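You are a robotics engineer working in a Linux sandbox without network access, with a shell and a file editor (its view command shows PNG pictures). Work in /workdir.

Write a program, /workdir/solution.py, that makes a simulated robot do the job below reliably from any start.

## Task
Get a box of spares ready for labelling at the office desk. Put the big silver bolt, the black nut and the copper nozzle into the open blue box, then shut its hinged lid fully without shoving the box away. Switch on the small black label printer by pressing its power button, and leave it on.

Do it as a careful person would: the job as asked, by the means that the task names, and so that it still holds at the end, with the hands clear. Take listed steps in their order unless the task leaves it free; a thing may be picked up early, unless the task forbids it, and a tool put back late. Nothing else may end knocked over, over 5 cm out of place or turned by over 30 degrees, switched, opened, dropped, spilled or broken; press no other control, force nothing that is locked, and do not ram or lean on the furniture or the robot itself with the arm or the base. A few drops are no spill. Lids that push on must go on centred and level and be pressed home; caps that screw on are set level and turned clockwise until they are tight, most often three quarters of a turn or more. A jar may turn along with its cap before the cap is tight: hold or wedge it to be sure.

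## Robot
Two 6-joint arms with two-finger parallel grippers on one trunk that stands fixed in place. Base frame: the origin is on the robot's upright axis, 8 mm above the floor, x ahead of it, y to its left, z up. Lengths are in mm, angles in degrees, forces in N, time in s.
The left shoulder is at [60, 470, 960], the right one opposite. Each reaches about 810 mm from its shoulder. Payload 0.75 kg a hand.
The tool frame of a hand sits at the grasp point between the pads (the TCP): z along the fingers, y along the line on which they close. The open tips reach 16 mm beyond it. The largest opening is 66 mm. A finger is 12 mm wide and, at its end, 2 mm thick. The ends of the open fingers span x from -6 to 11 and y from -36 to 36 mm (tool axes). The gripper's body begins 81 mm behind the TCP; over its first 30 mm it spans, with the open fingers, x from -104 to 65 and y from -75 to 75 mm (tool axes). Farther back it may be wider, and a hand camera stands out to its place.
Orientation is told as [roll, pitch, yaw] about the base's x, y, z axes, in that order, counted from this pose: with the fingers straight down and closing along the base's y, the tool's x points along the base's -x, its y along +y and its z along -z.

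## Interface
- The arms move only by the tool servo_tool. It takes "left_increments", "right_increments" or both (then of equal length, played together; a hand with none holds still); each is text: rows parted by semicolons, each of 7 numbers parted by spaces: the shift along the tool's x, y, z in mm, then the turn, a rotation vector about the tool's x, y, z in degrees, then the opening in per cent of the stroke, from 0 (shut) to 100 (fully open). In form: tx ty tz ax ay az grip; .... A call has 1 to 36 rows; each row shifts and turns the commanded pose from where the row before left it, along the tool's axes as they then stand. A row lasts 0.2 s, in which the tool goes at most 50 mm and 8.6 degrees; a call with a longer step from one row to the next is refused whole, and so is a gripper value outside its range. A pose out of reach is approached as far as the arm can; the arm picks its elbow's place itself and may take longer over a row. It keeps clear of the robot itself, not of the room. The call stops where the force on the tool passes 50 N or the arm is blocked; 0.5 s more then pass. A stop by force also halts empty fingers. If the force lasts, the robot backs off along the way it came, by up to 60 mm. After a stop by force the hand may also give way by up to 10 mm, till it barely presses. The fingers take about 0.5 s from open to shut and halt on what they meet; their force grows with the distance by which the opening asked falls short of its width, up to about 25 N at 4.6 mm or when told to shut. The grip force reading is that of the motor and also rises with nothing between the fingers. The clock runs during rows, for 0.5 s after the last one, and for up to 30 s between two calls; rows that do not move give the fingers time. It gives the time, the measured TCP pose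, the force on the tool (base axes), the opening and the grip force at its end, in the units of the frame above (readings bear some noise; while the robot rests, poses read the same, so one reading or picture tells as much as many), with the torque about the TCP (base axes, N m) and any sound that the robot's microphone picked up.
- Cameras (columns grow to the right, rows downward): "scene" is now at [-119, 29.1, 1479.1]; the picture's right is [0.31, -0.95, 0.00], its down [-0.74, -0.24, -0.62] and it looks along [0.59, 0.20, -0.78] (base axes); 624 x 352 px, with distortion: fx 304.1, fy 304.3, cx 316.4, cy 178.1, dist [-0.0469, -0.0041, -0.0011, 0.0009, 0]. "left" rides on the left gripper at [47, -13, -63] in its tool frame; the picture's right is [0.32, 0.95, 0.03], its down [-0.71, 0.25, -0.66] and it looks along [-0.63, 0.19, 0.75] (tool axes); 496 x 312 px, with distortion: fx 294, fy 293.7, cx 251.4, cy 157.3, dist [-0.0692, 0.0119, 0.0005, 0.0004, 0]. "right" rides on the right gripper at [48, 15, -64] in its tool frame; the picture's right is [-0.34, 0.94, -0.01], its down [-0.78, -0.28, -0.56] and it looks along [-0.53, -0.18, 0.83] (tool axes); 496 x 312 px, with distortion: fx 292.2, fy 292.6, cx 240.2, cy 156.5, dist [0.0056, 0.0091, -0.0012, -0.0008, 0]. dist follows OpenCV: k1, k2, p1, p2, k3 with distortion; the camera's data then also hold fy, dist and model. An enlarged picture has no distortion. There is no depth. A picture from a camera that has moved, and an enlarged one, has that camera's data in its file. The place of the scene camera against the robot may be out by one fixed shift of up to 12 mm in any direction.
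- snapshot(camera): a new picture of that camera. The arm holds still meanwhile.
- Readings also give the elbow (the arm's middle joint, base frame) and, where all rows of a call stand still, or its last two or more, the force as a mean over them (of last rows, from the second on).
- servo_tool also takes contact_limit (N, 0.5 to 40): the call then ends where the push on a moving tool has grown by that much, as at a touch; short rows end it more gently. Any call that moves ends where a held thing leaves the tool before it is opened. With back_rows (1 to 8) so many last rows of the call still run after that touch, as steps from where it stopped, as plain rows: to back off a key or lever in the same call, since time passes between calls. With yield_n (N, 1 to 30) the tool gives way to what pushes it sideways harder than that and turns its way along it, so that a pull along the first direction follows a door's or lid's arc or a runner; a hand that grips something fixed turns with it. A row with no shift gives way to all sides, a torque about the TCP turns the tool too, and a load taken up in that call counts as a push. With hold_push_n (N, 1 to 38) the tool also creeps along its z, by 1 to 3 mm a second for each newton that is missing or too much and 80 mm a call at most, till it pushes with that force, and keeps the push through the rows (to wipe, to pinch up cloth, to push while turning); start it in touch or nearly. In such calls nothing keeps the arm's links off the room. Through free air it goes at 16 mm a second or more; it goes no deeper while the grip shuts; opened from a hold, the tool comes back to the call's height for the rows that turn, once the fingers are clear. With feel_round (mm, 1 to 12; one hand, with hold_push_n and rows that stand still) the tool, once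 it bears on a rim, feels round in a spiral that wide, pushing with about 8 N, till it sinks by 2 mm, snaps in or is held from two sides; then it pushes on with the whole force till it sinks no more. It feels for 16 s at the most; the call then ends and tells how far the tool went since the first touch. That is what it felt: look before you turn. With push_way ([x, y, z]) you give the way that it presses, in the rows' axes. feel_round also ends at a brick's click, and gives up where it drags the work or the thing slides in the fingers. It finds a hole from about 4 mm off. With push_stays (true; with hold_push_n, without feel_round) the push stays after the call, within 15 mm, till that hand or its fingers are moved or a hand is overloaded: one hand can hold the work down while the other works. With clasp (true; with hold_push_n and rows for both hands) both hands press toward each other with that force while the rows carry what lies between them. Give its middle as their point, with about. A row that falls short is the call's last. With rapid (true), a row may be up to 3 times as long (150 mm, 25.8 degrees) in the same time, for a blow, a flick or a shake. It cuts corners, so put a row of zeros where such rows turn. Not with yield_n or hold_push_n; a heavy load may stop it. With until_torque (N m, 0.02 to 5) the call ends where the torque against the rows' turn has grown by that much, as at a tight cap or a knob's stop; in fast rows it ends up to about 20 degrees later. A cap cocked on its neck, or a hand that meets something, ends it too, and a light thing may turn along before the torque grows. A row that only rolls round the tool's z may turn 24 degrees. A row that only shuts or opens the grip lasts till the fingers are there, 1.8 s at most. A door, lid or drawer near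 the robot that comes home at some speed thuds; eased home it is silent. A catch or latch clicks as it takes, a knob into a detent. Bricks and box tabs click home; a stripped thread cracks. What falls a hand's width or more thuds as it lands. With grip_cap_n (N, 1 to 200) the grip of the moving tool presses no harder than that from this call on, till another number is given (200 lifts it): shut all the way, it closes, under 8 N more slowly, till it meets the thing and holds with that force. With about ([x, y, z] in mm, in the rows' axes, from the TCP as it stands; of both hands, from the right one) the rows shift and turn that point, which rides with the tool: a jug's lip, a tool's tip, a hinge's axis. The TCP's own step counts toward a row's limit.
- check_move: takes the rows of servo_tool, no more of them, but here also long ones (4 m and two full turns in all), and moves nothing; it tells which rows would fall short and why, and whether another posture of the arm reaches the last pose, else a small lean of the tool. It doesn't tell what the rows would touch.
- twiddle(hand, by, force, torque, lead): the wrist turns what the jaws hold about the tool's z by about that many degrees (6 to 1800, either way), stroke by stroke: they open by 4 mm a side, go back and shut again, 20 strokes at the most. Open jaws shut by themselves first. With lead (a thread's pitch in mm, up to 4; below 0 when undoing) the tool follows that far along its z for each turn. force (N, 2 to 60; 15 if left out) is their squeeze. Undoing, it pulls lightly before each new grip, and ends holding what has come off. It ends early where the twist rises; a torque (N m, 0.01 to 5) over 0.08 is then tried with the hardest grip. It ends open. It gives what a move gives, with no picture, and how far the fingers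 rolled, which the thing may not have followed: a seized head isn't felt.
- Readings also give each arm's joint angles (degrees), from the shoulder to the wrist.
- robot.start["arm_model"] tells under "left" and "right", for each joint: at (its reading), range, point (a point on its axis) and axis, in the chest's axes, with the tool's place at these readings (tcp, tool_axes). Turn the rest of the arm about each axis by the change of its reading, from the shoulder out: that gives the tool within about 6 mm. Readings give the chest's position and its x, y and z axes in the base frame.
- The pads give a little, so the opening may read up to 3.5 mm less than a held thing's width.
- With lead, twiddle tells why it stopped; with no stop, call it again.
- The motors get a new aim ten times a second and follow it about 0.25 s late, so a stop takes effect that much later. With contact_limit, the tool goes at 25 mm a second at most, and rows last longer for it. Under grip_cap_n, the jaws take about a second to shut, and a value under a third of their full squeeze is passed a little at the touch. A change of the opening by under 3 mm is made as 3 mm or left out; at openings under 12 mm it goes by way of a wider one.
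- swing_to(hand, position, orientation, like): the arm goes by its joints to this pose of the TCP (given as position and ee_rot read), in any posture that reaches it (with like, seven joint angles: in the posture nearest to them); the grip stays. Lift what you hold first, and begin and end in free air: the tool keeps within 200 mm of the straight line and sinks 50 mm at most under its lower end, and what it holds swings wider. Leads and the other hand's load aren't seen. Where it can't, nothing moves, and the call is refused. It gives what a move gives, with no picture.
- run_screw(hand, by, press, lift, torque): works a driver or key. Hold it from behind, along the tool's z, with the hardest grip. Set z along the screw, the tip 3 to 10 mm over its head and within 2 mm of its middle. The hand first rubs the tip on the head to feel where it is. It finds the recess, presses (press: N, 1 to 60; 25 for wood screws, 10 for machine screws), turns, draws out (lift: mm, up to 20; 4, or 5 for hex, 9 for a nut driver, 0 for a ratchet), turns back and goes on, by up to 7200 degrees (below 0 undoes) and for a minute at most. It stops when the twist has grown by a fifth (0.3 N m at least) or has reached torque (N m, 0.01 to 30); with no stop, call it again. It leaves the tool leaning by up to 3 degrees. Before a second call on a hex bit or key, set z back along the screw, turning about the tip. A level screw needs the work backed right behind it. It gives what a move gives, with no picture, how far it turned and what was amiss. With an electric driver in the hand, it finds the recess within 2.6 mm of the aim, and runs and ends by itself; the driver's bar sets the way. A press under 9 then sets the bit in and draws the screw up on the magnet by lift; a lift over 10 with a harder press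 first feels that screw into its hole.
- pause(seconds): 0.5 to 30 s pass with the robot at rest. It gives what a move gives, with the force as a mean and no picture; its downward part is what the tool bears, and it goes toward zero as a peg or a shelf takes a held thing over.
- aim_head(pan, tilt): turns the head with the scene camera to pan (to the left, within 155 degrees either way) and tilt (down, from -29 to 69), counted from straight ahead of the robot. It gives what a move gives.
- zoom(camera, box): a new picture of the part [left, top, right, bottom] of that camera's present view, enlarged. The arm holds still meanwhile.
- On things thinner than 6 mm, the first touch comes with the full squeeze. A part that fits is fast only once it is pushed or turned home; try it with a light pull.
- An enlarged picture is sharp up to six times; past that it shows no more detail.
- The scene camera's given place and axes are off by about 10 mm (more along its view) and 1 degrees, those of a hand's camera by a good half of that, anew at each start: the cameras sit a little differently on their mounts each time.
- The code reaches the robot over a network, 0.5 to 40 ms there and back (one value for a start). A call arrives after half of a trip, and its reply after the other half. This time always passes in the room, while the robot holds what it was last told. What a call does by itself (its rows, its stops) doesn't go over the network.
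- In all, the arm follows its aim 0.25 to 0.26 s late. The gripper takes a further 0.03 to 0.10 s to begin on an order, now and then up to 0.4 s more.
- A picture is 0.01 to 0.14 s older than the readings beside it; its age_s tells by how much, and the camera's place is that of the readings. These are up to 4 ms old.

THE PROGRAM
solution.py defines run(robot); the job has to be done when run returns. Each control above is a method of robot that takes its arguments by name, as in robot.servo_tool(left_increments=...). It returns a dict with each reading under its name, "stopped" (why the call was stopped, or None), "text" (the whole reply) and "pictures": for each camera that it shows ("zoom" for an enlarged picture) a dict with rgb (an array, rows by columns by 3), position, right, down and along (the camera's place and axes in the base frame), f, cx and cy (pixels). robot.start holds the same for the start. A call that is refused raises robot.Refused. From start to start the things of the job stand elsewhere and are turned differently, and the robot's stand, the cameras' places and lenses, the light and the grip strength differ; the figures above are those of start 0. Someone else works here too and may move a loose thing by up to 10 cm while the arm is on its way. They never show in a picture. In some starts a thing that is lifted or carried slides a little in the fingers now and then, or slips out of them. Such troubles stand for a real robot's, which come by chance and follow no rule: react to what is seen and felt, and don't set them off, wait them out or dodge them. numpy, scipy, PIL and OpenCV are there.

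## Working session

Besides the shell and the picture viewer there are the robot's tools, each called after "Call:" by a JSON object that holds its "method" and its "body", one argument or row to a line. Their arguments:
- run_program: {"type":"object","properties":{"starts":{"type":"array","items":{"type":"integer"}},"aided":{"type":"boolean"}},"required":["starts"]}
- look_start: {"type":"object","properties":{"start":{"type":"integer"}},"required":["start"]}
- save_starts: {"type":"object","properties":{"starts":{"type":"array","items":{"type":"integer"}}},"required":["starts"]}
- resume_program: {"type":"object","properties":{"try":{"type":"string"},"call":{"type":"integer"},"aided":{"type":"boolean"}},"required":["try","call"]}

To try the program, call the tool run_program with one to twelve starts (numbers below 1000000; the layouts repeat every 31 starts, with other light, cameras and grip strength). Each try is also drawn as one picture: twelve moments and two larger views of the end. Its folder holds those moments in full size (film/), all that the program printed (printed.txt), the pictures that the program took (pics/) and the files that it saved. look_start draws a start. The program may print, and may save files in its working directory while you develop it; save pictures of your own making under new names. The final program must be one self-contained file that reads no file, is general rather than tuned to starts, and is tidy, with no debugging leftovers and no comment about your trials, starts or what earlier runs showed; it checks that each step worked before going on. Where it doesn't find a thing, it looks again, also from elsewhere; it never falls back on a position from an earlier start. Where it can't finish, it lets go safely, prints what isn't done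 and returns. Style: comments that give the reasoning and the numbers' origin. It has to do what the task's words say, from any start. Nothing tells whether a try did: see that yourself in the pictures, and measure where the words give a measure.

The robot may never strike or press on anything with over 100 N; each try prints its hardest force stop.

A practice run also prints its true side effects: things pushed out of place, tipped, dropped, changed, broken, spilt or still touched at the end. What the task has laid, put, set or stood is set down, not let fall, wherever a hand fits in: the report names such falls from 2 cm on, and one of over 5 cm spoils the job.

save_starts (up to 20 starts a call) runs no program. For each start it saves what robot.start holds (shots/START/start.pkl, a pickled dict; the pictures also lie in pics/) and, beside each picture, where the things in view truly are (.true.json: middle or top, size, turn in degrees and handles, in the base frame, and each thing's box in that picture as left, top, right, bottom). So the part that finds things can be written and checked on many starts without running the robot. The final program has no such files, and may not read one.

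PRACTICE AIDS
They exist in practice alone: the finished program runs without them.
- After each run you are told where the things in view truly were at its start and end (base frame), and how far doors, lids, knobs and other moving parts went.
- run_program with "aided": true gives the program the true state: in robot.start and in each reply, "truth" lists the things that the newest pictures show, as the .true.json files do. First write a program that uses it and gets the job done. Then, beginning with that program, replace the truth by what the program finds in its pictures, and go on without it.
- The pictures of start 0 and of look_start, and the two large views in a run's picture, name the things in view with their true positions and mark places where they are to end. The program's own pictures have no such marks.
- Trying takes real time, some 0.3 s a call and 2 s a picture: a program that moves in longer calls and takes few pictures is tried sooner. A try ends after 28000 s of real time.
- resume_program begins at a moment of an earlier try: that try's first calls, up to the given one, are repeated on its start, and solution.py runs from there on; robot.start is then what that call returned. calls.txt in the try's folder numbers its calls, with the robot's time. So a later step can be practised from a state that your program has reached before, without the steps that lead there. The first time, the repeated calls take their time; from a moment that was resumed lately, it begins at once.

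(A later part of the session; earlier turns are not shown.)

```bash
cd /workdir && cat src/j_job.py
```

```text
# ---------------------------------------------------------------------------- the job

class Job(Scout):
    """The steps of the job. Each one checks its result, and raises a Setback if that is amiss."""

    def __init__(self, robot):
        super().__init__(robot)
        self.misfit_limit = 0.08
        # Each tap is harder than the last and slides the printer by half its depth: 36 mm in all.
        self.tap_depths = [12, 16, 20, 24]
        self.handled = set()  # parts that a hand has already set down once
        self.overview = None  # a picture of the desk, for finding bare spots on it

    def attempt(self, step, *arguments, tries):
        for _ in range(tries):
            try:
                step(*arguments)
                return True
            except (Setback, self.robot.Refused, np.linalg.LinAlgError) as setback:
                print(f"Setback: {setback}")
        return False

    def inspect(self, hand, thing, distances, points=None, **options):
        """Get a thing's exact place from near by. `points` are those of it that matter most."""
        self.calibrate(hand, thing if thing is self.world.printer else self.world.box)
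        for factor in (1, 1.6):
            view = self.hand_picture(hand, thing.corners() if points is None else points,
                                     factor * np.array(distances), **{"but": [thing], **options})
            before = thing.origin
            if self.resight(view, thing):
                if length(thing.origin - before) > 35:
                    raise Setback(f"the {thing.name} has been moved")
                return view
        thing.forget()
        raise Setback(f"the {thing.name} is not where it was")

    def last_look(self, view, thing):
        """How far a thing is off its known place, just before the hand goes in."""
        before = thing.origin
        sighting = confirm(self.world, view, thing)
        if sighting is not thing.sighting and sighting.seen > 0.5 and sighting.match < 0.45:
            if not discover(self.world, view, thing, before, SHIFTED):
                thing.forget()
        if not thing.found or length(thing.origin - before) > 6:
            raise Setback(f"the {thing.name} has been moved")
        return thing.origin - before

    def check_box(self, hand):
        """Make sure that the box is still in place, when the hand is too near to see all of it."""
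        box, before = self.world.box, self.world.box.origin
        misfit = max(map(self.world.box_misfit, (self.picture(hand), self.head_picture(before, 200))))
        if misfit > self.misfit_limit:
            self.inspect(hand, box, (280, 360))
            if length(box.origin - before) < 6:
                self.misfit_limit = 1.5 * misfit  # it was the light, then
            raise Setback("the box seemed out of place")

    def choose_grip(self, part, hands):
        """A grip with which the part goes into the box; failing that, to a better spot on the desk."""
        planner = self.planner
        grip = planner.transfer(hands, part, planner.in_box(part))
        if grip is None or (grip.cost + grip.release.cost > 70 and part not in self.handled):
            if self.overview is None:
                self.withdraw(HANDS)
                self.overview = self.head_picture(self.world.box.origin, 450)
            spots = planner.on_desk(part, self.overview)
            grip = planner.transfer(hands, part, spots, grip.cost + grip.release.cost - 50 if grip else np.inf) or grip
            grip = grip or planner.transfer(hands, part, spots, makeshift=True)
        if grip is None:
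            raise Setback(f"there is no way to take the {part.name}")
        return grip

    def pick(self, grip):
        arm, part = self.arms[grip.hand], grip.part
        arm.grip(grip.opening)
        self.travel(grip.hand, grip.hover)
        grip.tcp = grip.tcp + self.last_look(self.picture(grip.hand), part)
        part.forget()
        if arm.reach(grip.tcp, grip.axes):
            arm.grip(0.0)
        if arm.opening == 0 and arm.spans(part):
            arm.held, shift = grip, self.planner.way_out(grip)
            if shift.any():
                arm.line(grip.tcp + shift, grip.axes, step=5.0)
                grip.tcp = grip.tcp + shift * [1, 1, 0]
        else:
            arm.grip(max(grip.opening, arm.width + 8))
        arm.line(grip.tcp + APPROACH * grip.way, grip.axes)
        grip.hover = arm.joints
        if not arm.held:
            raise Setback(f"the fingers did not get the {part.name}")

    def set_down(self, arm, pose):
        """Lower the held part along a planned way, let go where it touches, and draw back."""
        arm.reach(pose.tcp + UP, pose.axes)
        # A part that has slid in the fingers touches early; the rim would stop it 40 mm short.
        if length(arm.pose[0] - pose.tcp) < 28:
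            arm.grip(pose.opening)
        arm.line(pose.tcp + APPROACH * pose.way, pose.axes)
        return not arm.held

    def put(self, grip):
        arm, part = self.arms[grip.hand], grip.part
        self.find(self.world.box)
        # A plan serves once; after a setback the box may stand elsewhere.
        release, grip.release = grip.release or self.planner.best_release(grip, self.planner.in_box(part)), None
        if release is None:
            raise Setback(f"there is no way to put the {part.name} into the box")
        self.travel(grip.hand, release.hover)
        self.check_box(grip.hand)
        if not self.set_down(arm, release):
            self.inspect(grip.hand, self.world.box, (280, 360))
            raise Setback(f"something is in the way of the {part.name}")
        part.suppose(release.shape, release.place)
        self.handled.add(part)

    def take_back(self, grip):
        self.travel(grip.hand, grip.hover)
        self.set_down(self.arms[grip.hand], grip)

    def let_go(self, grip):
        """As a last resort, lower a held part where it is until it rests, and open the hand."""
        arm = self.arms[grip.hand]
        tcp, axes = arm.pose
        for drop in np.arange(10, tcp[2] - grip.tcp[2] + 10, 10):
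            if not arm.line(tcp - drop * UP, axes) or arm.rests:
                break
        arm.relax()
        arm.grip(grip.opening)
        arm.line(tcp, axes)

    def check_tray(self, hand, part):
        """See that a part just let go is in the tray. Shiny parts may not be recognised there."""
        world, box = self.world, self.world.box
        floor = box.origin + (ring(1, 0) * [90, 55, 0] + 15 * UP) @ box.axes.T
        view = self.inspect(hand, box, (250, 310), points=np.vstack([floor, part.corners()[::3]]), but=[part] + world.parts)
        for other in world.parts:
            if other.in_tray:
                self.resight(view, other)

    def pack(self, part):
        world = self.world
        self.find(world.box)
        self.find(part)
        if part.in_tray:
            return
        if world.box.place[LID] < LID_FALLS:
            raise Setback("the lid has fallen shut")
        grip = self.choose_grip(part, nearer_hands(world.box.origin))
        self.inspect(grip.hand, part, (160, 200), wish=lambda joints: 0.1 * length(joints - grip.hover))
        grip = self.choose_grip(part, [grip.hand])
        self.pick(grip)
        for way_to_part_with_it in (self.put, self.take_back, self.let_go):
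            for _ in range(3):
                if self.arms[grip.hand].held:
                    self.attempt(way_to_part_with_it, grip, tries=1)
        if not part.in_tray:
            raise Setback(f"the {part.name} is not in the box yet")
        self.check_tray(grip.hand, part)
        if not part.in_tray:
            raise Setback(f"the {part.name} lies beside the box")

    @staticmethod
    def best_plan(planner, hands, what):
        plan = best_of(map(planner, hands))
        if plan is None:
            raise Setback(f"there is no way to get at the {what}")
        return plan

    def swing_lid(self):
        box = self.world.box
        hand = self.best_plan(self.planner.lid_sweep, HANDS, "lid").hand
        self.inspect(hand, box, (300, 380))
        plan, arm = self.best_plan(self.planner.lid_sweep, [hand], "lid"), self.arms[hand]
        self.travel(hand, plan.path[0])
        self.check_box(hand)
        arm.follow([posture for a, b in zip(plan.path, plan.path[1:]) for posture in np.linspace(a, b, 3)[1:]])
        box.suppose(box.shape, np.r_[box.place[:LID], Box.AJAR])
        self.inspect(hand, box, (300, 380), floor=200)

    def shut_lid(self):
        box = self.world.box
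        self.find(box)
        if box.place[LID] > 60:
            self.swing_lid()
        if box.place[LID] > 60:
            raise Setback("the lid still stands open")
        hand = self.best_plan(self.planner.lid_press, HANDS, "lid").hand
        if box.sighting.view.camera != hand:
            self.inspect(hand, box, (300, 380))
        plan, arm = self.best_plan(self.planner.lid_press, [hand], "lid"), self.arms[hand]
        arm.grip(0.0)
        self.travel(hand, plan.hover)
        self.check_box(hand)
        clicked = arm.press(plan.tcp, plan.axes, -UP, np.r_[-8:16:3, 16:110:5], 8)
        box.suppose(box.shape, np.r_[box.place[:LID], 0.0])
        self.inspect(hand, box, (300, 380), facing=unit(0.6 * UP - box.axes[:, 1]))
        # On its latch the lid rests at 2.5 to 3 degrees; a picture tells the angle to about 1.
        if box.place[LID] > (3.5 if clicked else 1.5):
            raise Setback("the lid is not latched")

    def lamp_is_lit(self, hand, **options):
        """Look at the printer's front from near by, which also tells just where its button is."""
        printer = self.world.printer
        lamp, around = (Printer.LAMP + np.vstack([ring(radius, 0) for radius in radii]) @ turn(0, 90.0)
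                        for radii in ((2, 4, 6, 8), (20,)))
        front = np.vstack([around, [(x, Printer.FRONT, z) for x in (-64, 0, 64) for z in (45, 130)]])
        view = self.inspect(hand, printer, (230, 290), points=printer.origin + front @ printer.axes.T,
                            facing=unit(0.4 * UP - printer.axes[:, 1]), **options)

        def greenness(spots):
            pixels = view.project(printer.origin + spots @ printer.axes.T, *self.world.camera(view))[0]
            if printer.sighting.detail < 0.6 or view.in_sight(pixels).mean() < 0.6:
                raise Setback("the printer's front is not in sight")
            column, row = np.round(pixels[view.in_sight(pixels)]).astype(int).T
            return view.greenness[row, column]

        self.green = np.percentile(greenness(lamp), 80) - np.median(greenness(around))
        return self.green > 0.1

    def switch_on(self):
        printer = self.world.printer
        self.find(printer)
        plan = self.best_plan(self.planner.button_press, HANDS, "printer's button")
        hand, arm = plan.hand, self.arms[plan.hand]
        if printer.sighting.view.camera != hand:
            self.inspect(hand, printer, (320, 400), facing=unit(UP - printer.axes[:, 1]), floor=100)
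        if self.lamp_is_lit(hand, wish=lambda joints: 0.1 * length(joints - plan.hover)):
            return
        if not self.tap_depths:
            raise Setback("more taps would shove the printer away")
        plan = self.best_plan(self.planner.button_press, [hand], "printer's button")
        arm.grip(0.0)
        self.travel(hand, plan.hover)
        self.last_look(self.head_picture(printer.origin + 65 * UP, 160), printer)
        arm.tap(plan.tcp, plan.axes, -unit(plan.back), self.tap_depths.pop(0))
        if not self.lamp_is_lit(hand):
            raise Setback("the printer's lamp is dark")

    def work(self):
        """Take the steps in their order, as far as they succeed. Gives what is left undone."""
        world, later = self.world, ["the lid is not shut", "the printer is not switched on"]
        self.attempt(self.clear_the_view, tries=3)
        for thing in world.things:
            self.attempt(self.find, thing, tries=1)
        outside = world.parts
        for tries in (5, 3):  # a part may be easier to get at once the others are gone
            outside = [part for part in outside if not self.attempt(self.pack, part, tries=tries)]
        if outside:
            return [f"the {part.name} is not in the box" for part in outside] + later
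        if not self.attempt(self.shut_lid, tries=5):
            return later
        return [] if self.attempt(self.switch_on, tries=7) else later[1:]


def run(robot):
    job = Job(robot)
    undone = job.work()
    for hand in HANDS:
        if not job.attempt(job.withdraw, [hand], tries=3):
            undone.append(f"the {hand} arm is not folded away")
    print("Not done: " + "; ".join(undone) + "." if undone else "The job is done.")
```

```bash
cd /workdir && cat src/h_plans.py
```

```text
# ---------------------------------------------------------------------------- choosing moves
#
# Each plan lays out a grid of tool poses and takes the cheapest. The costs are in rough points:
# ten stand for a marked drawback, such as an arm near full stretch or a gap under 10 mm.

Plan = types.SimpleNamespace
APPROACH = 55.0  # the straight last stretch to a grip or a release; it clears a 45 mm rim
LID_FALLS = 42.0  # hinge friction holds the lid down to about 50 degrees; below, it falls shut


def best_of(plans):
    return min(filter(None, plans), key=lambda plan: plan.cost, default=None)


class Planner:
    def __init__(self, world, arms):
        self.world, self.arms = world, arms

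    def other_arms(self, hand):
        return [one for other, arm in self.arms.items() if other != hand for one in arm_blocks(other, arm.joints)]

    def room(self, hand, opening, but=(), more=(), **options):
        return Room(hand, self.world.blocks(but) + list(more), self.world.desk, self.world.sites, opening, **options)

    def effort(self, hand, joints):
        """Cost of getting to postures from the present one."""
        return 0.04 * length(joints - self.arms[hand].joints)

    def park(self, hand, eye, spots, weights):
        """A high, folded posture that hides least of the spots from the head's camera."""
        options = np.array([(waist, *fold) for waist in range(-165, 31, 15)
                            for fold in ((-35, 105, 0, 100, 0), (-12, 95, 0, 95, 0))], float)
        hidden = [weights @ blocked(arm_blocks(hand, joints), eye, spots) / weights.sum() for joints in options]
        # An arm that points ahead or inward would be in the other arm's way.
        return options[np.argmin(100 * np.array(hidden) + 0.03 * np.abs(options[:, 0] + 90))]

    def view(self, hand, sample, points, distances, but=(), facing=UP, wish=None, floor=25.0):
        """A posture from which the hand's camera sees the points, best from the side `facing`."""
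        mount, axes = sample.mounted(self.world.values[sample.unknowns])
        middle = (points.min(0) + points.max(0)) / 2
        yaw, pitch, lean, distance = grid(range(0, 360, 15), range(-75, 76, 15), range(-45, 46, 15), distances)
        tools = tool_axes(yaw, pitch, lean)
        sight = tools @ unit(axes[:, 2] - 0.12 * axes[:, 1])  # the fingers leave most room there
        eyes = middle - sight * distance[:, None]
        joints = inverse(hand, eyes - tools @ mount, tools)
        slant = np.degrees(np.arccos(np.clip(-sight @ facing, -1, 1)))
        costs = (strain(joints) + 0.02 * np.maximum(slant - 30, 0) ** 2 + 15 * np.log(distance / distances[0])
                 + (self.effort(hand, joints) if wish is None else wish(joints)))
        held = self.arms[hand].held
        room = self.room(hand, FULL_OPENING, floor=self.world.desk + floor, load=held and held.load)
        screens = self.world.blocks(but) + ROBOT_BLOCKS
        points = points[np.linspace(0, len(points) - 1, min(len(points), 24)).astype(int)]

        def further_costs(batch):
            pixels = sample.project(points, eyes[batch], tools[batch] @ axes)[0]
            seen = (sample.in_sight(pixels, 12) & ~blocked(screens, eyes[batch, None], points)).mean(-1)
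            return np.where(seen > 0.3, 70 * (1 - seen), np.inf) + tightness(room.clearance(joints[batch]), 14, 22)

        best, cost = cheapest(np.where(slant < 70, costs, np.inf), further_costs)
        return None if best is None else Plan(hand=hand, joints=joints[best], cost=cost)

    def _straight(self, hand, room, tcp, tools, way, least):
        """Postures at the far end of a straight approach, and the cost of the whole stretch."""
        end = inverse(hand, tcp, tools)
        stretch = inverse(hand, tcp + np.multiply.outer(np.linspace(0, APPROACH, 4), way), tools, near=end)
        costs = tightness(room.clearance(end), least)
        open_end = np.isfinite(costs)
        costs[open_end] = tightness(room.clearance(stretch[:, open_end]).min(0), least)
        return stretch[-1], costs + 0.5 * strain(stretch).max(0)

    def grips(self, hand, part, makeshift):
        """The ways to close on a part, cheapest first; of those that hold it alike, only one.

        Makeshift grips have less play and lean further; they serve to get it out of a corner.
        """
        shape, size = part.shape, part.size
        opening = shape.width * size[0] + (11 if makeshift else 20)
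        upright_tube = shape.period == 1
        leans = range(-48, 49, 12) if makeshift else (-10, 0, 10) if upright_tube else shape.leans
        # Fingers that close a little askew turn the part till it lies square between them.
        yaw, skew, pitch, lean, along, climb = grid(
            shape.closing_yaws(), [0] if upright_tube else [-16, 0, 16], range(-80, 81, 10),
            leans, shape.grip_places[:None if makeshift else 3], [0.5, 0])
        tools = tool_axes(part.place[YAW] + yaw + skew, pitch, lean)
        offsets = np.outer(along * size[0], shape.posture[:, 2])
        middles = part.origin + (shape.middle(size) + offsets) @ part.axes.T
        # The tips pass the part's middle by 8 mm, or as far as they can while 3 mm off the desk.
        tips = middles + 8 * tools[..., 2]
        lowest = tips[:, 2] - np.abs(tools[:, 2, :2]) @ [TIP_HALF_WIDTH, opening / 2]
        short = np.maximum(part.origin[2] + 3 - lowest, 0)
        tcps = tips + short[:, None] * UP - tools @ TIP
        joints = inverse(hand, tcps, tools)
        costs = (0.003 * pitch ** 2 + np.abs(lean) * (1.2 if shape.standing else 0.3) + 0.6 * np.abs(skew) + short
                 + 0.03 * (along - shape.grip_places[0]) ** 2 - climb + strain(joints) + 0.5 * self.effort(hand, joints))
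        keep = np.flatnonzero(np.isfinite(costs))
        ways = unit(climb[:, None] * UP - tools[..., 2])
        room = self.room(hand, opening, but=[part], floor=self.world.desk - 20)
        joints[keep], stretch_costs = self._straight(hand, room, tcps[keep], tools[keep], ways[keep], 0)
        costs[keep] += stretch_costs
        balls, given = shape.sized_balls(size), set()
        for k in keep[np.argsort(costs[keep])]:
            kind = yaw[k] * (not shape.standing), pitch[k], lean[k] * (not shape.standing), along[k]
            if np.isfinite(costs[k]) and kind not in given and len(given) < 30:
                given.add(kind)
                square = tool_axes(yaw[k], *kind[1:3])
                held_axes = square.T @ shape.posture
                held_middle = (middles[k] - tcps[k]) @ tools[k] - offsets[k] @ square
                yield Plan(hand=hand, part=part, tcp=tcps[k], axes=tools[k], way=ways[k], hover=joints[k],
                           opening=opening, cost=costs[k], held_axes=held_axes, held_middle=held_middle,
                           load=np.c_[balls[:, :3] @ held_axes.T + held_middle, balls[:, 3]])

    def way_out(self, grip):
        """The shift over the desk after which a gripped part lifts clear, as from under the lid."""
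        shifts = np.vstack([np.zeros(3), ring(18, 3), ring(36, 3)])
        rises = np.outer(np.linspace(0, APPROACH, 7), grip.way)
        tcps = grip.tcp + np.concatenate([shifts[:, None] / 2, shifts[:, None] + rises], axis=1)
        joints = inverse(grip.hand, tcps, grip.axes, near=grip.hover)
        room = self.room(grip.hand, grip.part.shape.width, but=[grip.part], load=grip.load)
        costs = ((np.maximum(8 - room.clearance(joints), 0) ** 2).sum(-1) + length(shifts)
                 + strain(joints).max(-1))
        return shifts[np.argmin(np.nan_to_num(costs, nan=np.inf))]

    def in_box(self, part):
        """Targets in the tray: one for each way up in which the part is steady and fits."""
        box = self.world.box
        x, y = grid([-66, -40, 0, 40, 66], [-32, -16, 0, 16, 32])
        spots = np.c_[x, y, np.full(len(x), Box.FLOOR)] * box.size[0] @ box.axes.T + box.origin
        # The earlier parts keep to the tray's sides, to leave room for the last.
        costs = 0.2 * (32 - np.abs(y)) * (part is not self.world.parts[-1])
        shapes = part.shapes if isinstance(part.shape, Nozzle) else part.shapes[:1]
        return [Plan(spots=spots, costs=costs, shape=shape) for shape in shapes
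                if 2 * shape.middle(part.size)[2] < Box.HEADROOM * box.size[0]]

    def on_desk(self, part, view):
        """Targets on bare desk, with room around, from which a part can be taken anew."""
        world = self.world
        x, y = grid(range(-400, 401, 40), range(-400, 401, 40))
        spots = world.box.origin + np.c_[x, y, 0 * x]
        known = np.vstack(world.sites + [world.box.corners()])
        hull = cv2.convexHull(np.float32(known[:, :2]))
        spots = spots[[cv2.pointPolygonTest(hull, tuple(spot[:2]), True) > 0 for spot in spots]]
        pixels = view.project(spots[:, None] + ring(35, 0, 8), *world.camera(view))[0]
        bare = cv2.remap(view.bareness, np.float32(pixels), None, cv2.INTER_NEAREST).mean(-1)
        gap = distance_to(world.blocks(but=[part]) + ROBOT_BLOCKS, spots + 60 * UP)
        stretch = length((spots - SHOULDER[nearer_hands(world.box.origin)[0]])[:, :2])
        costs = (60 * (1 - bare) + 0.004 * np.maximum(170 - gap, 0) ** 2 + 0.2 * np.maximum(stretch - 480, 0)
                 + 100 * (length(spots - part.origin) < 50))
        best = np.argsort(costs)[:30]
        return [Plan(spots=spots[best], costs=costs[best] - costs.min(), shape=part.shape)]

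    def transfer(self, hands, part, targets, ceiling=np.inf, makeshift=False):
        """The best way to grip a part so that it can be set down at one of the targets."""
        best = None
        for hand in hands:
            for grip in self.grips(hand, part, makeshift):
                if grip.cost >= ceiling:
                    break
                grip.release = self.best_release(grip, targets, ceiling - grip.cost)
                if grip.release:
                    best, ceiling = grip, grip.cost + grip.release.cost - 2  # less is not worth the search
        return best

    def best_release(self, grip, targets, ceiling=np.inf):
        best = None
        for target in targets:
            best = self.release(grip, target, best.cost if best else ceiling) or best
        return best

    def release(self, grip, target, ceiling=np.inf):
        """The best pose at which the held part touches down, upright or all but lying flat."""
        hand, part, rest = grip.hand, grip.part, target.shape
        opening = part.shape.width * part.size[0] + 12
        tools = tool_axes(*grid(range(0, 360, 15), range(-70, 71, 10), range(-48, 49, 12)))
        held = np.vstack(rest.own_solids(part.size)) @ grip.held_axes.T + grip.held_middle
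        tips = TIP + np.array([(x * TIP_HALF_WIDTH, y * opening / 2, 0) for x in (-1, 1) for y in (-1, 1)])
        height = np.maximum(-(tools[:, 2] @ held.T).min(-1), 1.5 - (tools[:, 2] @ tips.T).min(-1))
        drop = height + tools[:, 2] @ grip.held_middle - rest.middle(part.size)[2]
        # A nozzle stays upright only if it is set down so, and topples only if it leans far.
        uprightness = np.abs(tools[:, 2] @ grip.held_axes[:, 2])
        settles = uprightness > (0.995 if isinstance(rest, Nozzle) else 0.8) if rest.standing else uprightness < 0.65
        turns, places = np.int64(grid(np.flatnonzero(settles & (drop < 16.5)), range(len(target.spots))))
        tools, drop, spots = tools[turns], drop[turns], target.spots[places]
        tcps = spots - tools @ grip.held_middle * [1, 1, 0] + height[turns, None] * UP
        joints = inverse(hand, tcps, tools)
        ways = unit(2 * UP - tools[..., 2])
        yaws = bearing(tools @ (grip.held_axes[:, 0] if rest.standing else -grip.held_axes[:, 2]))
        room = self.room(hand, opening, but=[part], load=grip.load)
        costs = ((0.05 if isinstance(rest, Nozzle) else 0.1) * drop ** 2 + target.costs[places] + strain(joints)
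                 + 0.02 * length(joints - grip.hover))
        balls = rest.sized_balls(part.size)

        def further_costs(some):
            lying = spots[some, None] + (balls[:, :3] @ rest.posture.T + rest.middle(part.size)) @ turn(2, -yaws[some])
            return (tightness((distance_to(room.blocks, lying) - balls[:, 3]).min(-1), 2, 10)
                    + self._straight(hand, room, tcps[some], tools[some], ways[some], 2)[1])

        best, cost = cheapest(costs, further_costs, ceiling)
        if best is None:
            return None
        return Plan(tcp=tcps[best], axes=tools[best], way=ways[best], opening=opening, cost=cost,
                    hover=inverse(hand, tcps[best] + APPROACH * ways[best], tools[best], near=joints[best]),
                    shape=rest, place=np.r_[spots[best] - self.world.desk * UP, yaws[best], 0])

    def lid_sweep(self, hand):
        """Postures in which the open hand straddles the lid's edge, and one pad draws it over.

        The pad follows the edge's arc, so it does not rub on it; rubbing would drag the box along.
        """
        box = self.world.box
        angles = np.linspace(box.place[LID] + 6, LID_FALLS, 12)
        yaw, pitch, lean, x, share = grid(range(0, 360, 15), range(-75, 76, 15), range(-60, 61, 12), range(-72, 73, 24), (0, 0.6))
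        lids = box.axes @ turn(0, -angles)[:, None]
        tools = box.axes @ turn(0, (angles[0] - angles)[:, None] * share) @ tool_axes(yaw, pitch, lean)
        edge = np.c_[x, np.full(len(x), 5 - Box.LID_WIDTH), np.full(len(x), Box.LID_DEPTH - 2)]
        edges = box.origin + (box.axes @ Box.HINGE + (lids @ edge[..., None])[..., 0]) * box.size[0]
        forth = -(lids @ unit(np.array([0, Box.LID_DEPTH, Box.LID_WIDTH])))
        side = -np.sign((tools[0, ..., 1] * forth[0]).sum(-1))  # of the finger behind the lid
        pad = TIP + np.c_[0 * side, side * FULL_OPENING / 2, np.full(len(x), -16.0)]
        squareness = (-side[:, None] * tools[..., 1] * forth).sum(-1).min(0)
        keep = np.flatnonzero((squareness > 0.4) & ((tools[..., 2] * lids[..., 1]).sum(-1).min(0) > 0.15))
        tools, side = tools[:, keep], side[keep]
        tcps = edges[:, keep] - (tools @ pad[keep, :, None])[..., 0]
        # It comes in along the lid's plane and leaves upward.
        tcps = np.concatenate([tcps[:1] - 40 * lids[0, ..., 1], tcps, tcps[-1:] + 40 * UP])
        tools = np.concatenate([tools[:1], tools, tools[-1:]])
        joints = inverse(hand, tcps, tools, near=inverse(hand, tcps[6], tools[6]))
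        costs = (strain(joints).max(0) + 60 * (1 - squareness[keep]) + 0.05 * np.abs(x[keep])
                 + 0.5 * np.abs(np.diff(joints, axis=0)).max((0, 2)) + 0.5 * self.effort(hand, joints[0]))
        rooms = {sign: self.room(hand, FULL_OPENING, but=[box], fingers=[-sign]) for sign in (-1, 1)}

        def further_costs(batch):
            gaps = np.zeros(len(batch))
            for sign, room in rooms.items():
                these = side[batch] == sign
                gaps[these] = np.min([room.clearance(joints[step, batch[these]], box.blocks(angle)) for step, angle in
                                      ((0, box.place[LID]), (1, box.place[LID]), (4, angles[3]), (8, angles[7]), (12, angles[11]), (13, angles[11]))], axis=0)
            return tightness(gaps, 4, 14)

        best, cost = cheapest(costs, further_costs)
        return None if best is None else Plan(hand=hand, path=joints[:, best], cost=cost)

    def poke(self, hand, spots, push, steepest, back):
        """A pose in which the shut fingertips touch one of the spots, to press along `push`.

        `back` leads from there to where the hand waits beforehand.
        """
        yaw, pitch, lean, spot = grid(range(0, 360, 15), range(-90, 91, 10), range(-60, 61, 15), range(len(spots)))
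        tools = tool_axes(yaw, pitch, lean)
        slant = np.degrees(np.arccos(np.clip(tools[..., 2] @ push, -1, 1)))
        # Aslant, a corner of the tips touches first.
        corner = TIP + np.clip(4 * push @ tools, -1, 1) * [TIP_HALF_WIDTH - 1, 1.5, 0]
        tcps = spots[spot.astype(int)] - (tools @ corner[..., None])[..., 0]
        joints = inverse(hand, tcps, tools)
        hovers = inverse(hand, tcps + back, tools, near=joints)
        costs = (np.where(slant < steepest, 0.006 * slant ** 2, np.inf) + strain(joints) + 0.5 * strain(hovers)
                 + 1.5 * spot + 0.5 * self.effort(hand, joints))
        whole, body = self.room(hand, 0.0), self.room(hand, 0.0, fingers=())
        best, cost = cheapest(costs, lambda batch: tightness(whole.clearance(hovers[batch]), 8, 16)
                              + tightness(body.clearance(joints[batch]), 12, 24))
        if best is None:
            return None
        return Plan(hand=hand, tcp=tcps[best], axes=tools[best], hover=hovers[best], back=back, cost=cost)

    def lid_press(self, hand):
        """Over the latch, as near to the front as the lid's top is flat. The lid may stand ajar."""
        box = self.world.box
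        on_lid = np.array([(x, 19 - Box.LID_WIDTH, Box.LID_DEPTH) for x in (0, -30, 30, -60, 60)])
        shut, ajar = (box.origin + (on_lid @ turn(0, angle) + Box.HINGE) * box.size[0] @ box.axes.T
                      for angle in (0.0, box.place[LID]))
        return self.poke(hand, shut, -UP, 62, ajar[0] - shut[0] + 22 * box.axes @ (UP @ turn(0, box.place[LID])))

    def button_press(self, hand):
        """The finger comes down at 30 degrees, so that it also holds the printer to the desk."""
        printer = self.world.printer
        button, push = printer.origin + printer.axes @ Printer.BUTTON * printer.size[0], printer.axes[:, 1]
        return self.poke(hand, button[None], push, 68, 21 * UP - 36 * push)
```

```bash
cd /workdir && cat src/f_arm.py src/g_room.py
```

```text
# ---------------------------------------------------------------------------- moving an arm

class Arm:
    """Drives one arm along paths of true joint angles, allowing for its errors and its lag."""

    def __init__(self, robot, world, hand):
        self.robot, self.world, self.hand = robot, world, hand
        self.reply = robot.start
        self.heading = np.zeros(6, int)  # the sense in which each joint was last driven
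        self.trim = np.zeros((3, 6))  # lag beyond the model for each heading, learnt on the way
        self.opening = FULL_OPENING
        self.command = forward(hand, self.readings)[:2]
        self.sounds = []
        self.held = None  # the grip in which it holds a part

    @property
    def readings(self):
        return np.delete(np.array(self.reply[self.hand + "_joint angles"], float), 2)

    @property
    def joints(self):
        return self.readings + self.world.joint_errors(self.hand, self.readings)

    @property
    def pose(self):
        return forward(self.hand, self.joints)[:2]

    @property
    def width(self):
        return self.reply[self.hand + "_grip_width"]

    @property
    def force(self):
        return np.array(self.reply[self.hand + "_contact_force"], float)

    @property
    def rests(self):
        """Whether the hand bears on something: in free air, friction reads as 15 N up at most."""
        return self.force[2] > 16

    def spans(self, part):
        """Whether the fingers have halted at a part's width; the pads give by up to 3.5 mm."""
        return -8 < self.width - part.shape.width * part.size[0] < 6

    def heard(self, word):
        return any(word in sound for sound in self.sounds)

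    def _play(self, rows, rapid=False):
        """Send rows of six numbers, 36 to a call. Tells whether all of them ran."""
        grip = 100 * min(self.opening / FULL_OPENING, 1)
        for first in range(0, len(rows), 36):
            text = ";".join(" ".join(f"{value:.3f}" for value in (*row, grip))
                            for row in rows[first:first + 36])
            self.reply = self.robot.servo_tool(**{self.hand + "_increments": text}, rapid=rapid)
            if self.reply.get("heard"):
                self.sounds.append(str(self.reply["heard"]))
            if self.reply["stopped"]:
                # A stop puts the command back to about where the tool is.
                self.command = forward(self.hand, self.readings)[:2]
                return False
        return True

    def _lead(self, readings):
        """The command that brings the motors to these readings, with the present heading."""
        trim = self.trim[self.heading, range(6)]
        return forward(self.hand, readings + motor_lag(readings, self.heading) + trim)[:2]

    def _rows_to(self, tcp, axes, rapid=False):
        """Rows that take the command to a pose: 50 mm and 8.6 degrees each, or thrice that."""
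        from_tcp, from_axes = self.command
        swing = Rotation.from_matrix(from_axes.T @ axes).as_rotvec(degrees=True)
        count = int(max(length(tcp - from_tcp) / 45, length(swing) / 8.3) / (3 if rapid else 1)) + 1
        self.command = tcp, axes
        return [np.r_[(tcp - from_tcp) @ from_axes @ rotation(swing * k / count), swing] / count
                for k in range(count)]

    def relax(self):
        """Command the joints to where they are, so that they press on nothing and yet stay put."""
        self.heading[:], self.trim[0] = 0, 0.0
        return self._play(self._rows_to(*self._lead(self.readings)))

    def anchor(self):
        """The same in free air by swing_to, which sets the command outright.

        Rows only add to the command, and the robot shifts it at stops and now and then besides.
        """
        self.heading[:], self.trim[:] = 0, 0.0
        tcp, axes = self._lead(self.readings)
        angles = Rotation.from_matrix(axes @ tool_axes(0.0)).as_euler("xyz", degrees=True)
        try:
            self.reply = self.robot.swing_to(hand=self.hand, position=tcp.tolist(),
                                             orientation=angles.tolist(),
                                             like=np.insert(self.readings, 2, 0).tolist())
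        except self.robot.Refused:
            return
        if not self.reply["stopped"]:
            self.command = tcp, axes

    def follow(self, path, rapid=False):
        """Pass through postures, one a row. Tells whether the arm got through unstopped."""
        rows, last = [], self.readings
        for joints in path:
            readings = joints - self.world.joint_errors(self.hand, joints)
            moved = np.abs(readings - last) > 0.1  # the readings' own step
            self.heading[moved] = np.sign(readings - last)[moved]
            last = np.where(moved, readings, last)
            rows += self._rows_to(*self._lead(readings), rapid)
        through = self._play(rows, rapid)
        if self.held and self.width < 5:
            part, self.held = self.held.part, None
            part.last_seen = np.r_[self.pose[0][:2], self.world.desk]
            raise Setback(f"the {part.name} has slipped out")
        return through

    def _learn(self, joints):
        """Put what is missing of a posture down to lag, up to the most that friction varies."""
        trim = self.trim[self.heading, range(6)] + 0.8 * (joints - self.joints)
        self.trim[self.heading, range(6)] = np.clip(trim, -1.2, 1.2)

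    def settle(self, joints, within=1.5):
        """After a move, take out what lag is left."""
        for _ in range(3):
            if self.rests or length(forward(self.hand, joints)[0] - self.pose[0]) < within:
                break
            self._learn(joints)
            if not self.follow([joints]):
                return False
        return not self.rests or self.relax()

    def line(self, tcp, axes=None, step=8.0):
        """Move the TCP straight to a place, by `step` a row, turning evenly to the axes."""
        from_tcp, from_axes = self.pose
        swing = np.zeros(3) if axes is None else Rotation.from_matrix(
            from_axes.T @ axes).as_rotvec(degrees=True)
        count = int(max(length(tcp - from_tcp) / step, length(swing) / 4)) + 1
        path = [self.joints]
        for share in np.arange(1, count + 1) / count:
            joints = inverse(self.hand, from_tcp + (tcp - from_tcp) * share,
                             from_axes @ rotation(swing * share), near=path[-1])
            if np.isnan(joints).any():
                break
            path.append(joints)
        return self.follow(path[1:]) and len(path) > count

    def reach(self, tcp, axes):
        """Go straight to a pose and come to rest exactly there.

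        A halt 12 mm before it tells the lag, so that the tool does not overshoot into the desk.
        """
        rest = self.pose[0] - tcp
        if length(rest) > 20:
            halt = tcp + 12 * unit(rest)
            if not self.line(halt, axes):
                return False
            if self.rests:
                return self.relax()
            self._learn(inverse(self.hand, halt, axes, near=self.joints))
        return (self.line(tcp, axes, step=4.0)
                and self.settle(inverse(self.hand, tcp, axes, near=self.joints), within=1.2))

    def press(self, tcp, axes, push, depths, most):
        """Aim ever deeper along `push` until something clicks or has given by `most`; back off.

        A soft arm that presses also veers aside and would drag the thing along, so each step
        takes that drift out.
        """
        start, aside = self.pose[0], np.zeros(3)
        self.reach(tcp + depths[0] * push, axes)
        self.sounds.clear()
        for depth in depths[1:]:
            joints = inverse(self.hand, tcp + depth * push + aside, axes, near=self.joints)
            if np.isnan(joints).any() or not self.follow([joints]) or self.heard("click"):
                break
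            way = self.pose[0] - tcp
            if way @ push > most or -self.force @ push > 42:
                break
            aside -= 0.6 * (way - (way @ push) * push)
        self.line(start, axes)
        return self.heard("click")

    def tap(self, tcp, axes, way, depth):
        """Strike along `way`, aiming `depth` beyond the touch, and come back.

        The arm closes in on its aim in about 0.12 s, so each mm of depth gives 8 mm a second at
        the touch. At such speed a light thing's own inertia holds it against the finger.
        """
        stroke = tcp + np.outer([depth, depth, depth, -30], way)  # it dwells till the arm is there
        path = inverse(self.hand, stroke, axes, near=self.joints)
        if not np.isnan(path).any() and self.reach(stroke[-1], axes):
            self.follow(path, rapid=True)
        self.line(tcp - 40 * way, axes)

    def grip(self, opening):
        if opening != self.opening:
            self.opening, self.held = opening, None
            self._play([np.zeros(6)] * 2)


# ---------------------------------------------------------------------------- keeping clear

# The plate that bears the arms and their feet on it, as the head camera shows them; its mast.
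ROBOT_BLOCKS = [block((-255, -607, 775), (181, 607, 838)),
                block((-140, 370, 830), (162, 570, 860)), block((-140, -570, 830), (162, -370, 860)),
                block((-10, 400, 830), (130, 540, 985)), block((-10, -540, 830), (130, -400, 985))]
MAST = block((-260, -70, 830), (-80, 70, 1550))


def finger_balls(opening, side):
    """Balls (x, y, z, radius) that fill one finger, a wedge that widens by 1 in 3 from its end."""
    balls = []
    for back in (1, 6, 12, 19, 27, 37, 49, 63, 76):
        half_width = 5.5 + 0.33 * min(back, 63) - 0.5 * max(back - 63, 0)
        half_thick = 1.2 + 0.175 * min(back, 63)
        across = (-1, 0, 1) if back < 45 else (-1, 1)
        balls += [(TIP[0] + k * (half_width - half_thick), side * (opening / 2 + half_thick),
                   TIP[2] - back, 1.15 * half_thick) for k in across]
    return np.array(balls)


def body_balls(hand):
    """Balls that fill the rail, hand camera, motor, the bracket on the far side, and the wrist."""
    aside = 15 * SENSE[hand]
    rail = [(x, y, -83, 20) for x in (-9, 9) for y in (-60, -30, 0, 30, 60)]
    return np.array(rail + [(56, aside, -72, 18), (35, aside, -82, 11), (-6, 0, -115, 33),
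                            (-55, 0, -125, 18), (-84, -9, -114, 27), (-84, 9, -114, 27),
                            (0, 0, -160, 38), (0, 0, -200, 40)], float)


def arm_balls(hand, joints, in_tool):
    """Middles (..., n, 3) and radii of the balls `in_tool` and then of the arm's links."""
    tcp, axes, elbow = forward(hand, joints)
    wrist = tcp - axes[..., 2] * WRIST_TO_TCP
    links = [wrist + (elbow - wrist) * share for share in (0.16, 0.32, 0.5, 0.68, 0.84, 1)]
    middles = tcp[..., None, :] + in_tool[:, :3] @ np.swapaxes(axes, -1, -2)
    return (np.concatenate([middles, np.stack(links, axis=-2)], axis=-2),
            np.r_[in_tool[:, 3], np.full(len(links), 38.0)])


def arm_blocks(hand, joints):
    """Blocks round the upper arm, the forearm, the gripper's body and the fingers."""
    tcp, axes, elbow = forward(hand, joints)
    wrist = tcp - axes[:, 2] * WRIST_TO_TCP
    upper = turn(2, SENSE[hand] * joints[0]) @ turn(1, joints[1])
    crank = SHOULDER[hand] + upper[:, 2] * ((elbow - SHOULDER[hand]) @ upper[:, 2])
    links = [((a + b) / 2, np.c_[unit(b - a), upper[:, 1], np.cross(unit(b - a), upper[:, 1])],
              np.array([length(b - a) / 2 + 32, half, half]))
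             for a, b, half in ((SHOULDER[hand], crank, 24), (crank, elbow, 38), (elbow, wrist, 36))]
    gripper = [block((-35, -35, -235), (35, 35, -95)), block((-112, -38, -145), (0, 38, -87)),
               block((-30, -80, -103), (30, 80, -60)), block((0, -32, -92), (74, 32, -54)),
               block((-18, -52, -60), (18, 52, 16))]
    return links + moved_blocks(gripper, axes, tcp)


def distance_to(blocks, points):
    """Distance of each point to the nearest block; below zero inside one."""
    flat = points.reshape(-1, 3).astype(np.float32)
    nearest = np.full(len(flat), 1e4, np.float32)
    for middle, axes, half in blocks:
        x, y, z = np.abs(np.float32(axes.T) @ (flat - np.float32(middle)).T) - np.float32(half)[:, None]
        outside = np.sqrt(np.maximum(x, 0) ** 2 + np.maximum(y, 0) ** 2 + np.maximum(z, 0) ** 2)
        nearest = np.minimum(nearest, outside + np.minimum(np.maximum(np.maximum(x, y), z), 0))
    return nearest.reshape(points.shape[:-1])


class Room:
    """The free space for one hand with a given opening and load.

    Walls are not looked for. Instead the hand keeps within FENCE of the lines from its shoulder
    to the things, which stand on the near half of a desk that is some 750 mm deep.
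    """
    FENCE = 370.0

    def __init__(self, hand, blocks, desk, sites, opening, load=None, floor=-np.inf, fingers=(-1, 1)):
        self.hand, self.blocks = hand, blocks + ROBOT_BLOCKS + [MAST]
        self.spokes = (np.reshape(sites, (-1, 3)) - SHOULDER[hand])[:, :2]
        low = [finger_balls(opening, side) for side in fingers] + ([] if load is None else [load])
        self.in_tool = np.vstack(low + [body_balls(hand)])
        self.low_count = sum(map(len, low))
        # Fingers and load may go down to `floor`; all else stays over what lies flat on the desk.
        self.floors = floor, max(floor, desk + 8)

    def clearance(self, joints, more_blocks=()):
        middles, radii = arm_balls(self.hand, joints, self.in_tool)
        floors = np.where(np.arange(len(radii)) < self.low_count, *self.floors)
        gaps = np.minimum(distance_to(self.blocks + list(more_blocks), middles), middles[..., 2] - floors) - radii
        if len(self.spokes):
            out = (middles[..., ::6, None, :] - SHOULDER[self.hand])[..., :2]
            along = np.clip((out * self.spokes).sum(-1) / length(self.spokes) ** 2, 0, 1)
            stray = length(out - along[..., None] * self.spokes).min(-1)
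            gaps[..., ::6] = np.minimum(gaps[..., ::6], np.maximum(self.FENCE - stray, 480 - length(out[..., 0, :])) - 50)
        return gaps.min(-1)

    def marks(self, joints):
        """Three far-apart points of the hand, whose travel measures a move."""
        marks = np.array([(0, 0, 16, 0), (-90, 60, -100, 0), (-90, -60, -100, 0)], float)
        return arm_balls(self.hand, joints, marks)[0][..., :3, :]

    def stride(self, start, goal, step, max_turn=6.0):
        """Postures from start to goal, so close that no part of the hand goes over `step` each."""
        fine = np.linspace(start, goal, 9)
        way = length(np.diff(self.marks(fine), axis=0)).max(-1).sum()
        count = int(max(way / step, np.abs(goal - start).max() / max_turn)) + 1
        return np.linspace(start, goal, count + 1)


class Route:
    """Finds a way between two postures, by growing a tree of free moves from each till they meet."""

    def __init__(self, room, start, goal, rng):
        self.room, self.ends, self.rng = room, np.array([start, goal]), rng
        self.end_marks, self.end_gaps = room.marks(self.ends), room.clearance(self.ends)
        self.margin = None

    def _advance(self, start, aim):
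        """How far the straight move toward `aim` gets, and whether that is all the way."""
        way = self.room.stride(start, aim, 10)
        # The ends may be tighter than the margin; the need grows with the distance from them.
        away = length(self.room.marks(way)[:, None] - self.end_marks).max(-1)
        need = np.minimum(self.end_gaps - 2 + 0.1 * np.maximum(away - 30, 0), self.margin).min(-1)
        barred = np.flatnonzero(self.room.clearance(way[1:]) < need[1:])
        return (way[int(0.8 * barred[0])], False) if len(barred) else (aim, True)

    def _grow(self):
        trees = [[[end]] for end in self.ends]  # a branch is the chain of postures from its root
        for count in range(500):
            # The aims scatter round the postures between the ends, more of them above than below.
            scatter = self.rng.normal(size=6) * [12, 12, 16, 14, 18, 25] + [0, -8, 0, 0, 8, 0]
            shares = np.clip(self.rng.normal(self.rng.uniform(), 0.5, 6), 0, 1)
            aim = ([1 - shares, shares] * self.ends).sum(0) + scatter * self.rng.uniform(0.2, 2.2)
            aim, chains = np.clip(aim, JOINT_LOW, JOINT_HIGH), {}
            for side in (count % 2, 1 - count % 2):
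                nearest = np.argmin(length(np.array([chain[-1] for chain in trees[side]]) - aim))
                aim, met = self._advance(trees[side][nearest][-1], aim)
                chains[side] = trees[side][nearest] + [aim]
                trees[side].append(chains[side])
            if met:
                return chains[0] + chains[1][-2::-1]
        return None

    def _taut(self, stations):
        """The same way backward, with its corners cut as far as they are free."""
        path = [stations[0]] + [posture for a, b in zip(stations, stations[1:])
                                for posture in self.room.stride(a, b, 40)[1:]]
        kept = [len(path) - 1]
        while kept[-1]:
            kept.append(next((k for k in range(kept[-1] - 1)
                              if self._advance(path[kept[-1]], path[k])[1]), kept[-1] - 1))
        return np.array(path)[kept]

    def _cost(self, stations):
        """Short and easy ways are better, and low ones, in case a load slips."""
        marks = self.room.marks(np.vstack(np.linspace(stations[:-1], stations[1:], 5, axis=1)))
        return (length(np.diff(marks, axis=0)).mean(-1).sum() + 2 * marks[:, 0, 2].max()
                + 8 * np.minimum(strain(stations[1:-1]), 30).sum())

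    def _eased(self, stations):
        """Nudge the inner stations at random, and keep what helps."""
        cost = self._cost(stations)
        for _ in range(150 * (len(stations) - 2)):
            k, trial = self.rng.integers(1, len(stations) - 1), stations.copy()
            trial[k] = np.clip(self.rng.normal(trial[k], 4), JOINT_LOW, JOINT_HIGH)
            if self._cost(trial) < cost and all(self._advance(trial[near], trial[k])[1] for near in (k - 1, k + 1)):
                stations, cost = trial, self._cost(trial)
        return stations

    def stations(self):
        """Postures between which the joints can move straight, or None."""
        for self.margin in (18, 13, 8):
            if self._advance(*self.ends)[1]:
                return self.ends
            ways = [self._taut(self._taut(way)) for way in itertools.islice(iter(self._grow, None), 4)]
            if ways:
                return min(map(self._eased, ways), key=self._cost)
        return None


def tightness(clearance, least=3.0, ample=16.0):
    """Cost of a clearance: none when ample, rising as it shrinks, inf under the least."""
    return np.where(clearance >= least, 0.25 * np.maximum(ample - clearance, 0) ** 2, np.inf)


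def cheapest(costs, further_costs, ceiling=np.inf):
    """Index and total of the best candidate. The dear further costs are reckoned only as needed."""
    order = np.argsort(costs)
    order = order[np.isfinite(costs[order])]
    best = None
    for first in range(0, len(order), 200):
        batch = order[first:first + 200]
        if costs[batch[0]] >= ceiling:
            break
        totals = np.nan_to_num(costs[batch] + further_costs(batch), nan=np.inf, posinf=np.inf)
        if totals.min() < ceiling:
            best, ceiling = batch[totals.argmin()], totals.min()
    return best, ceiling
```

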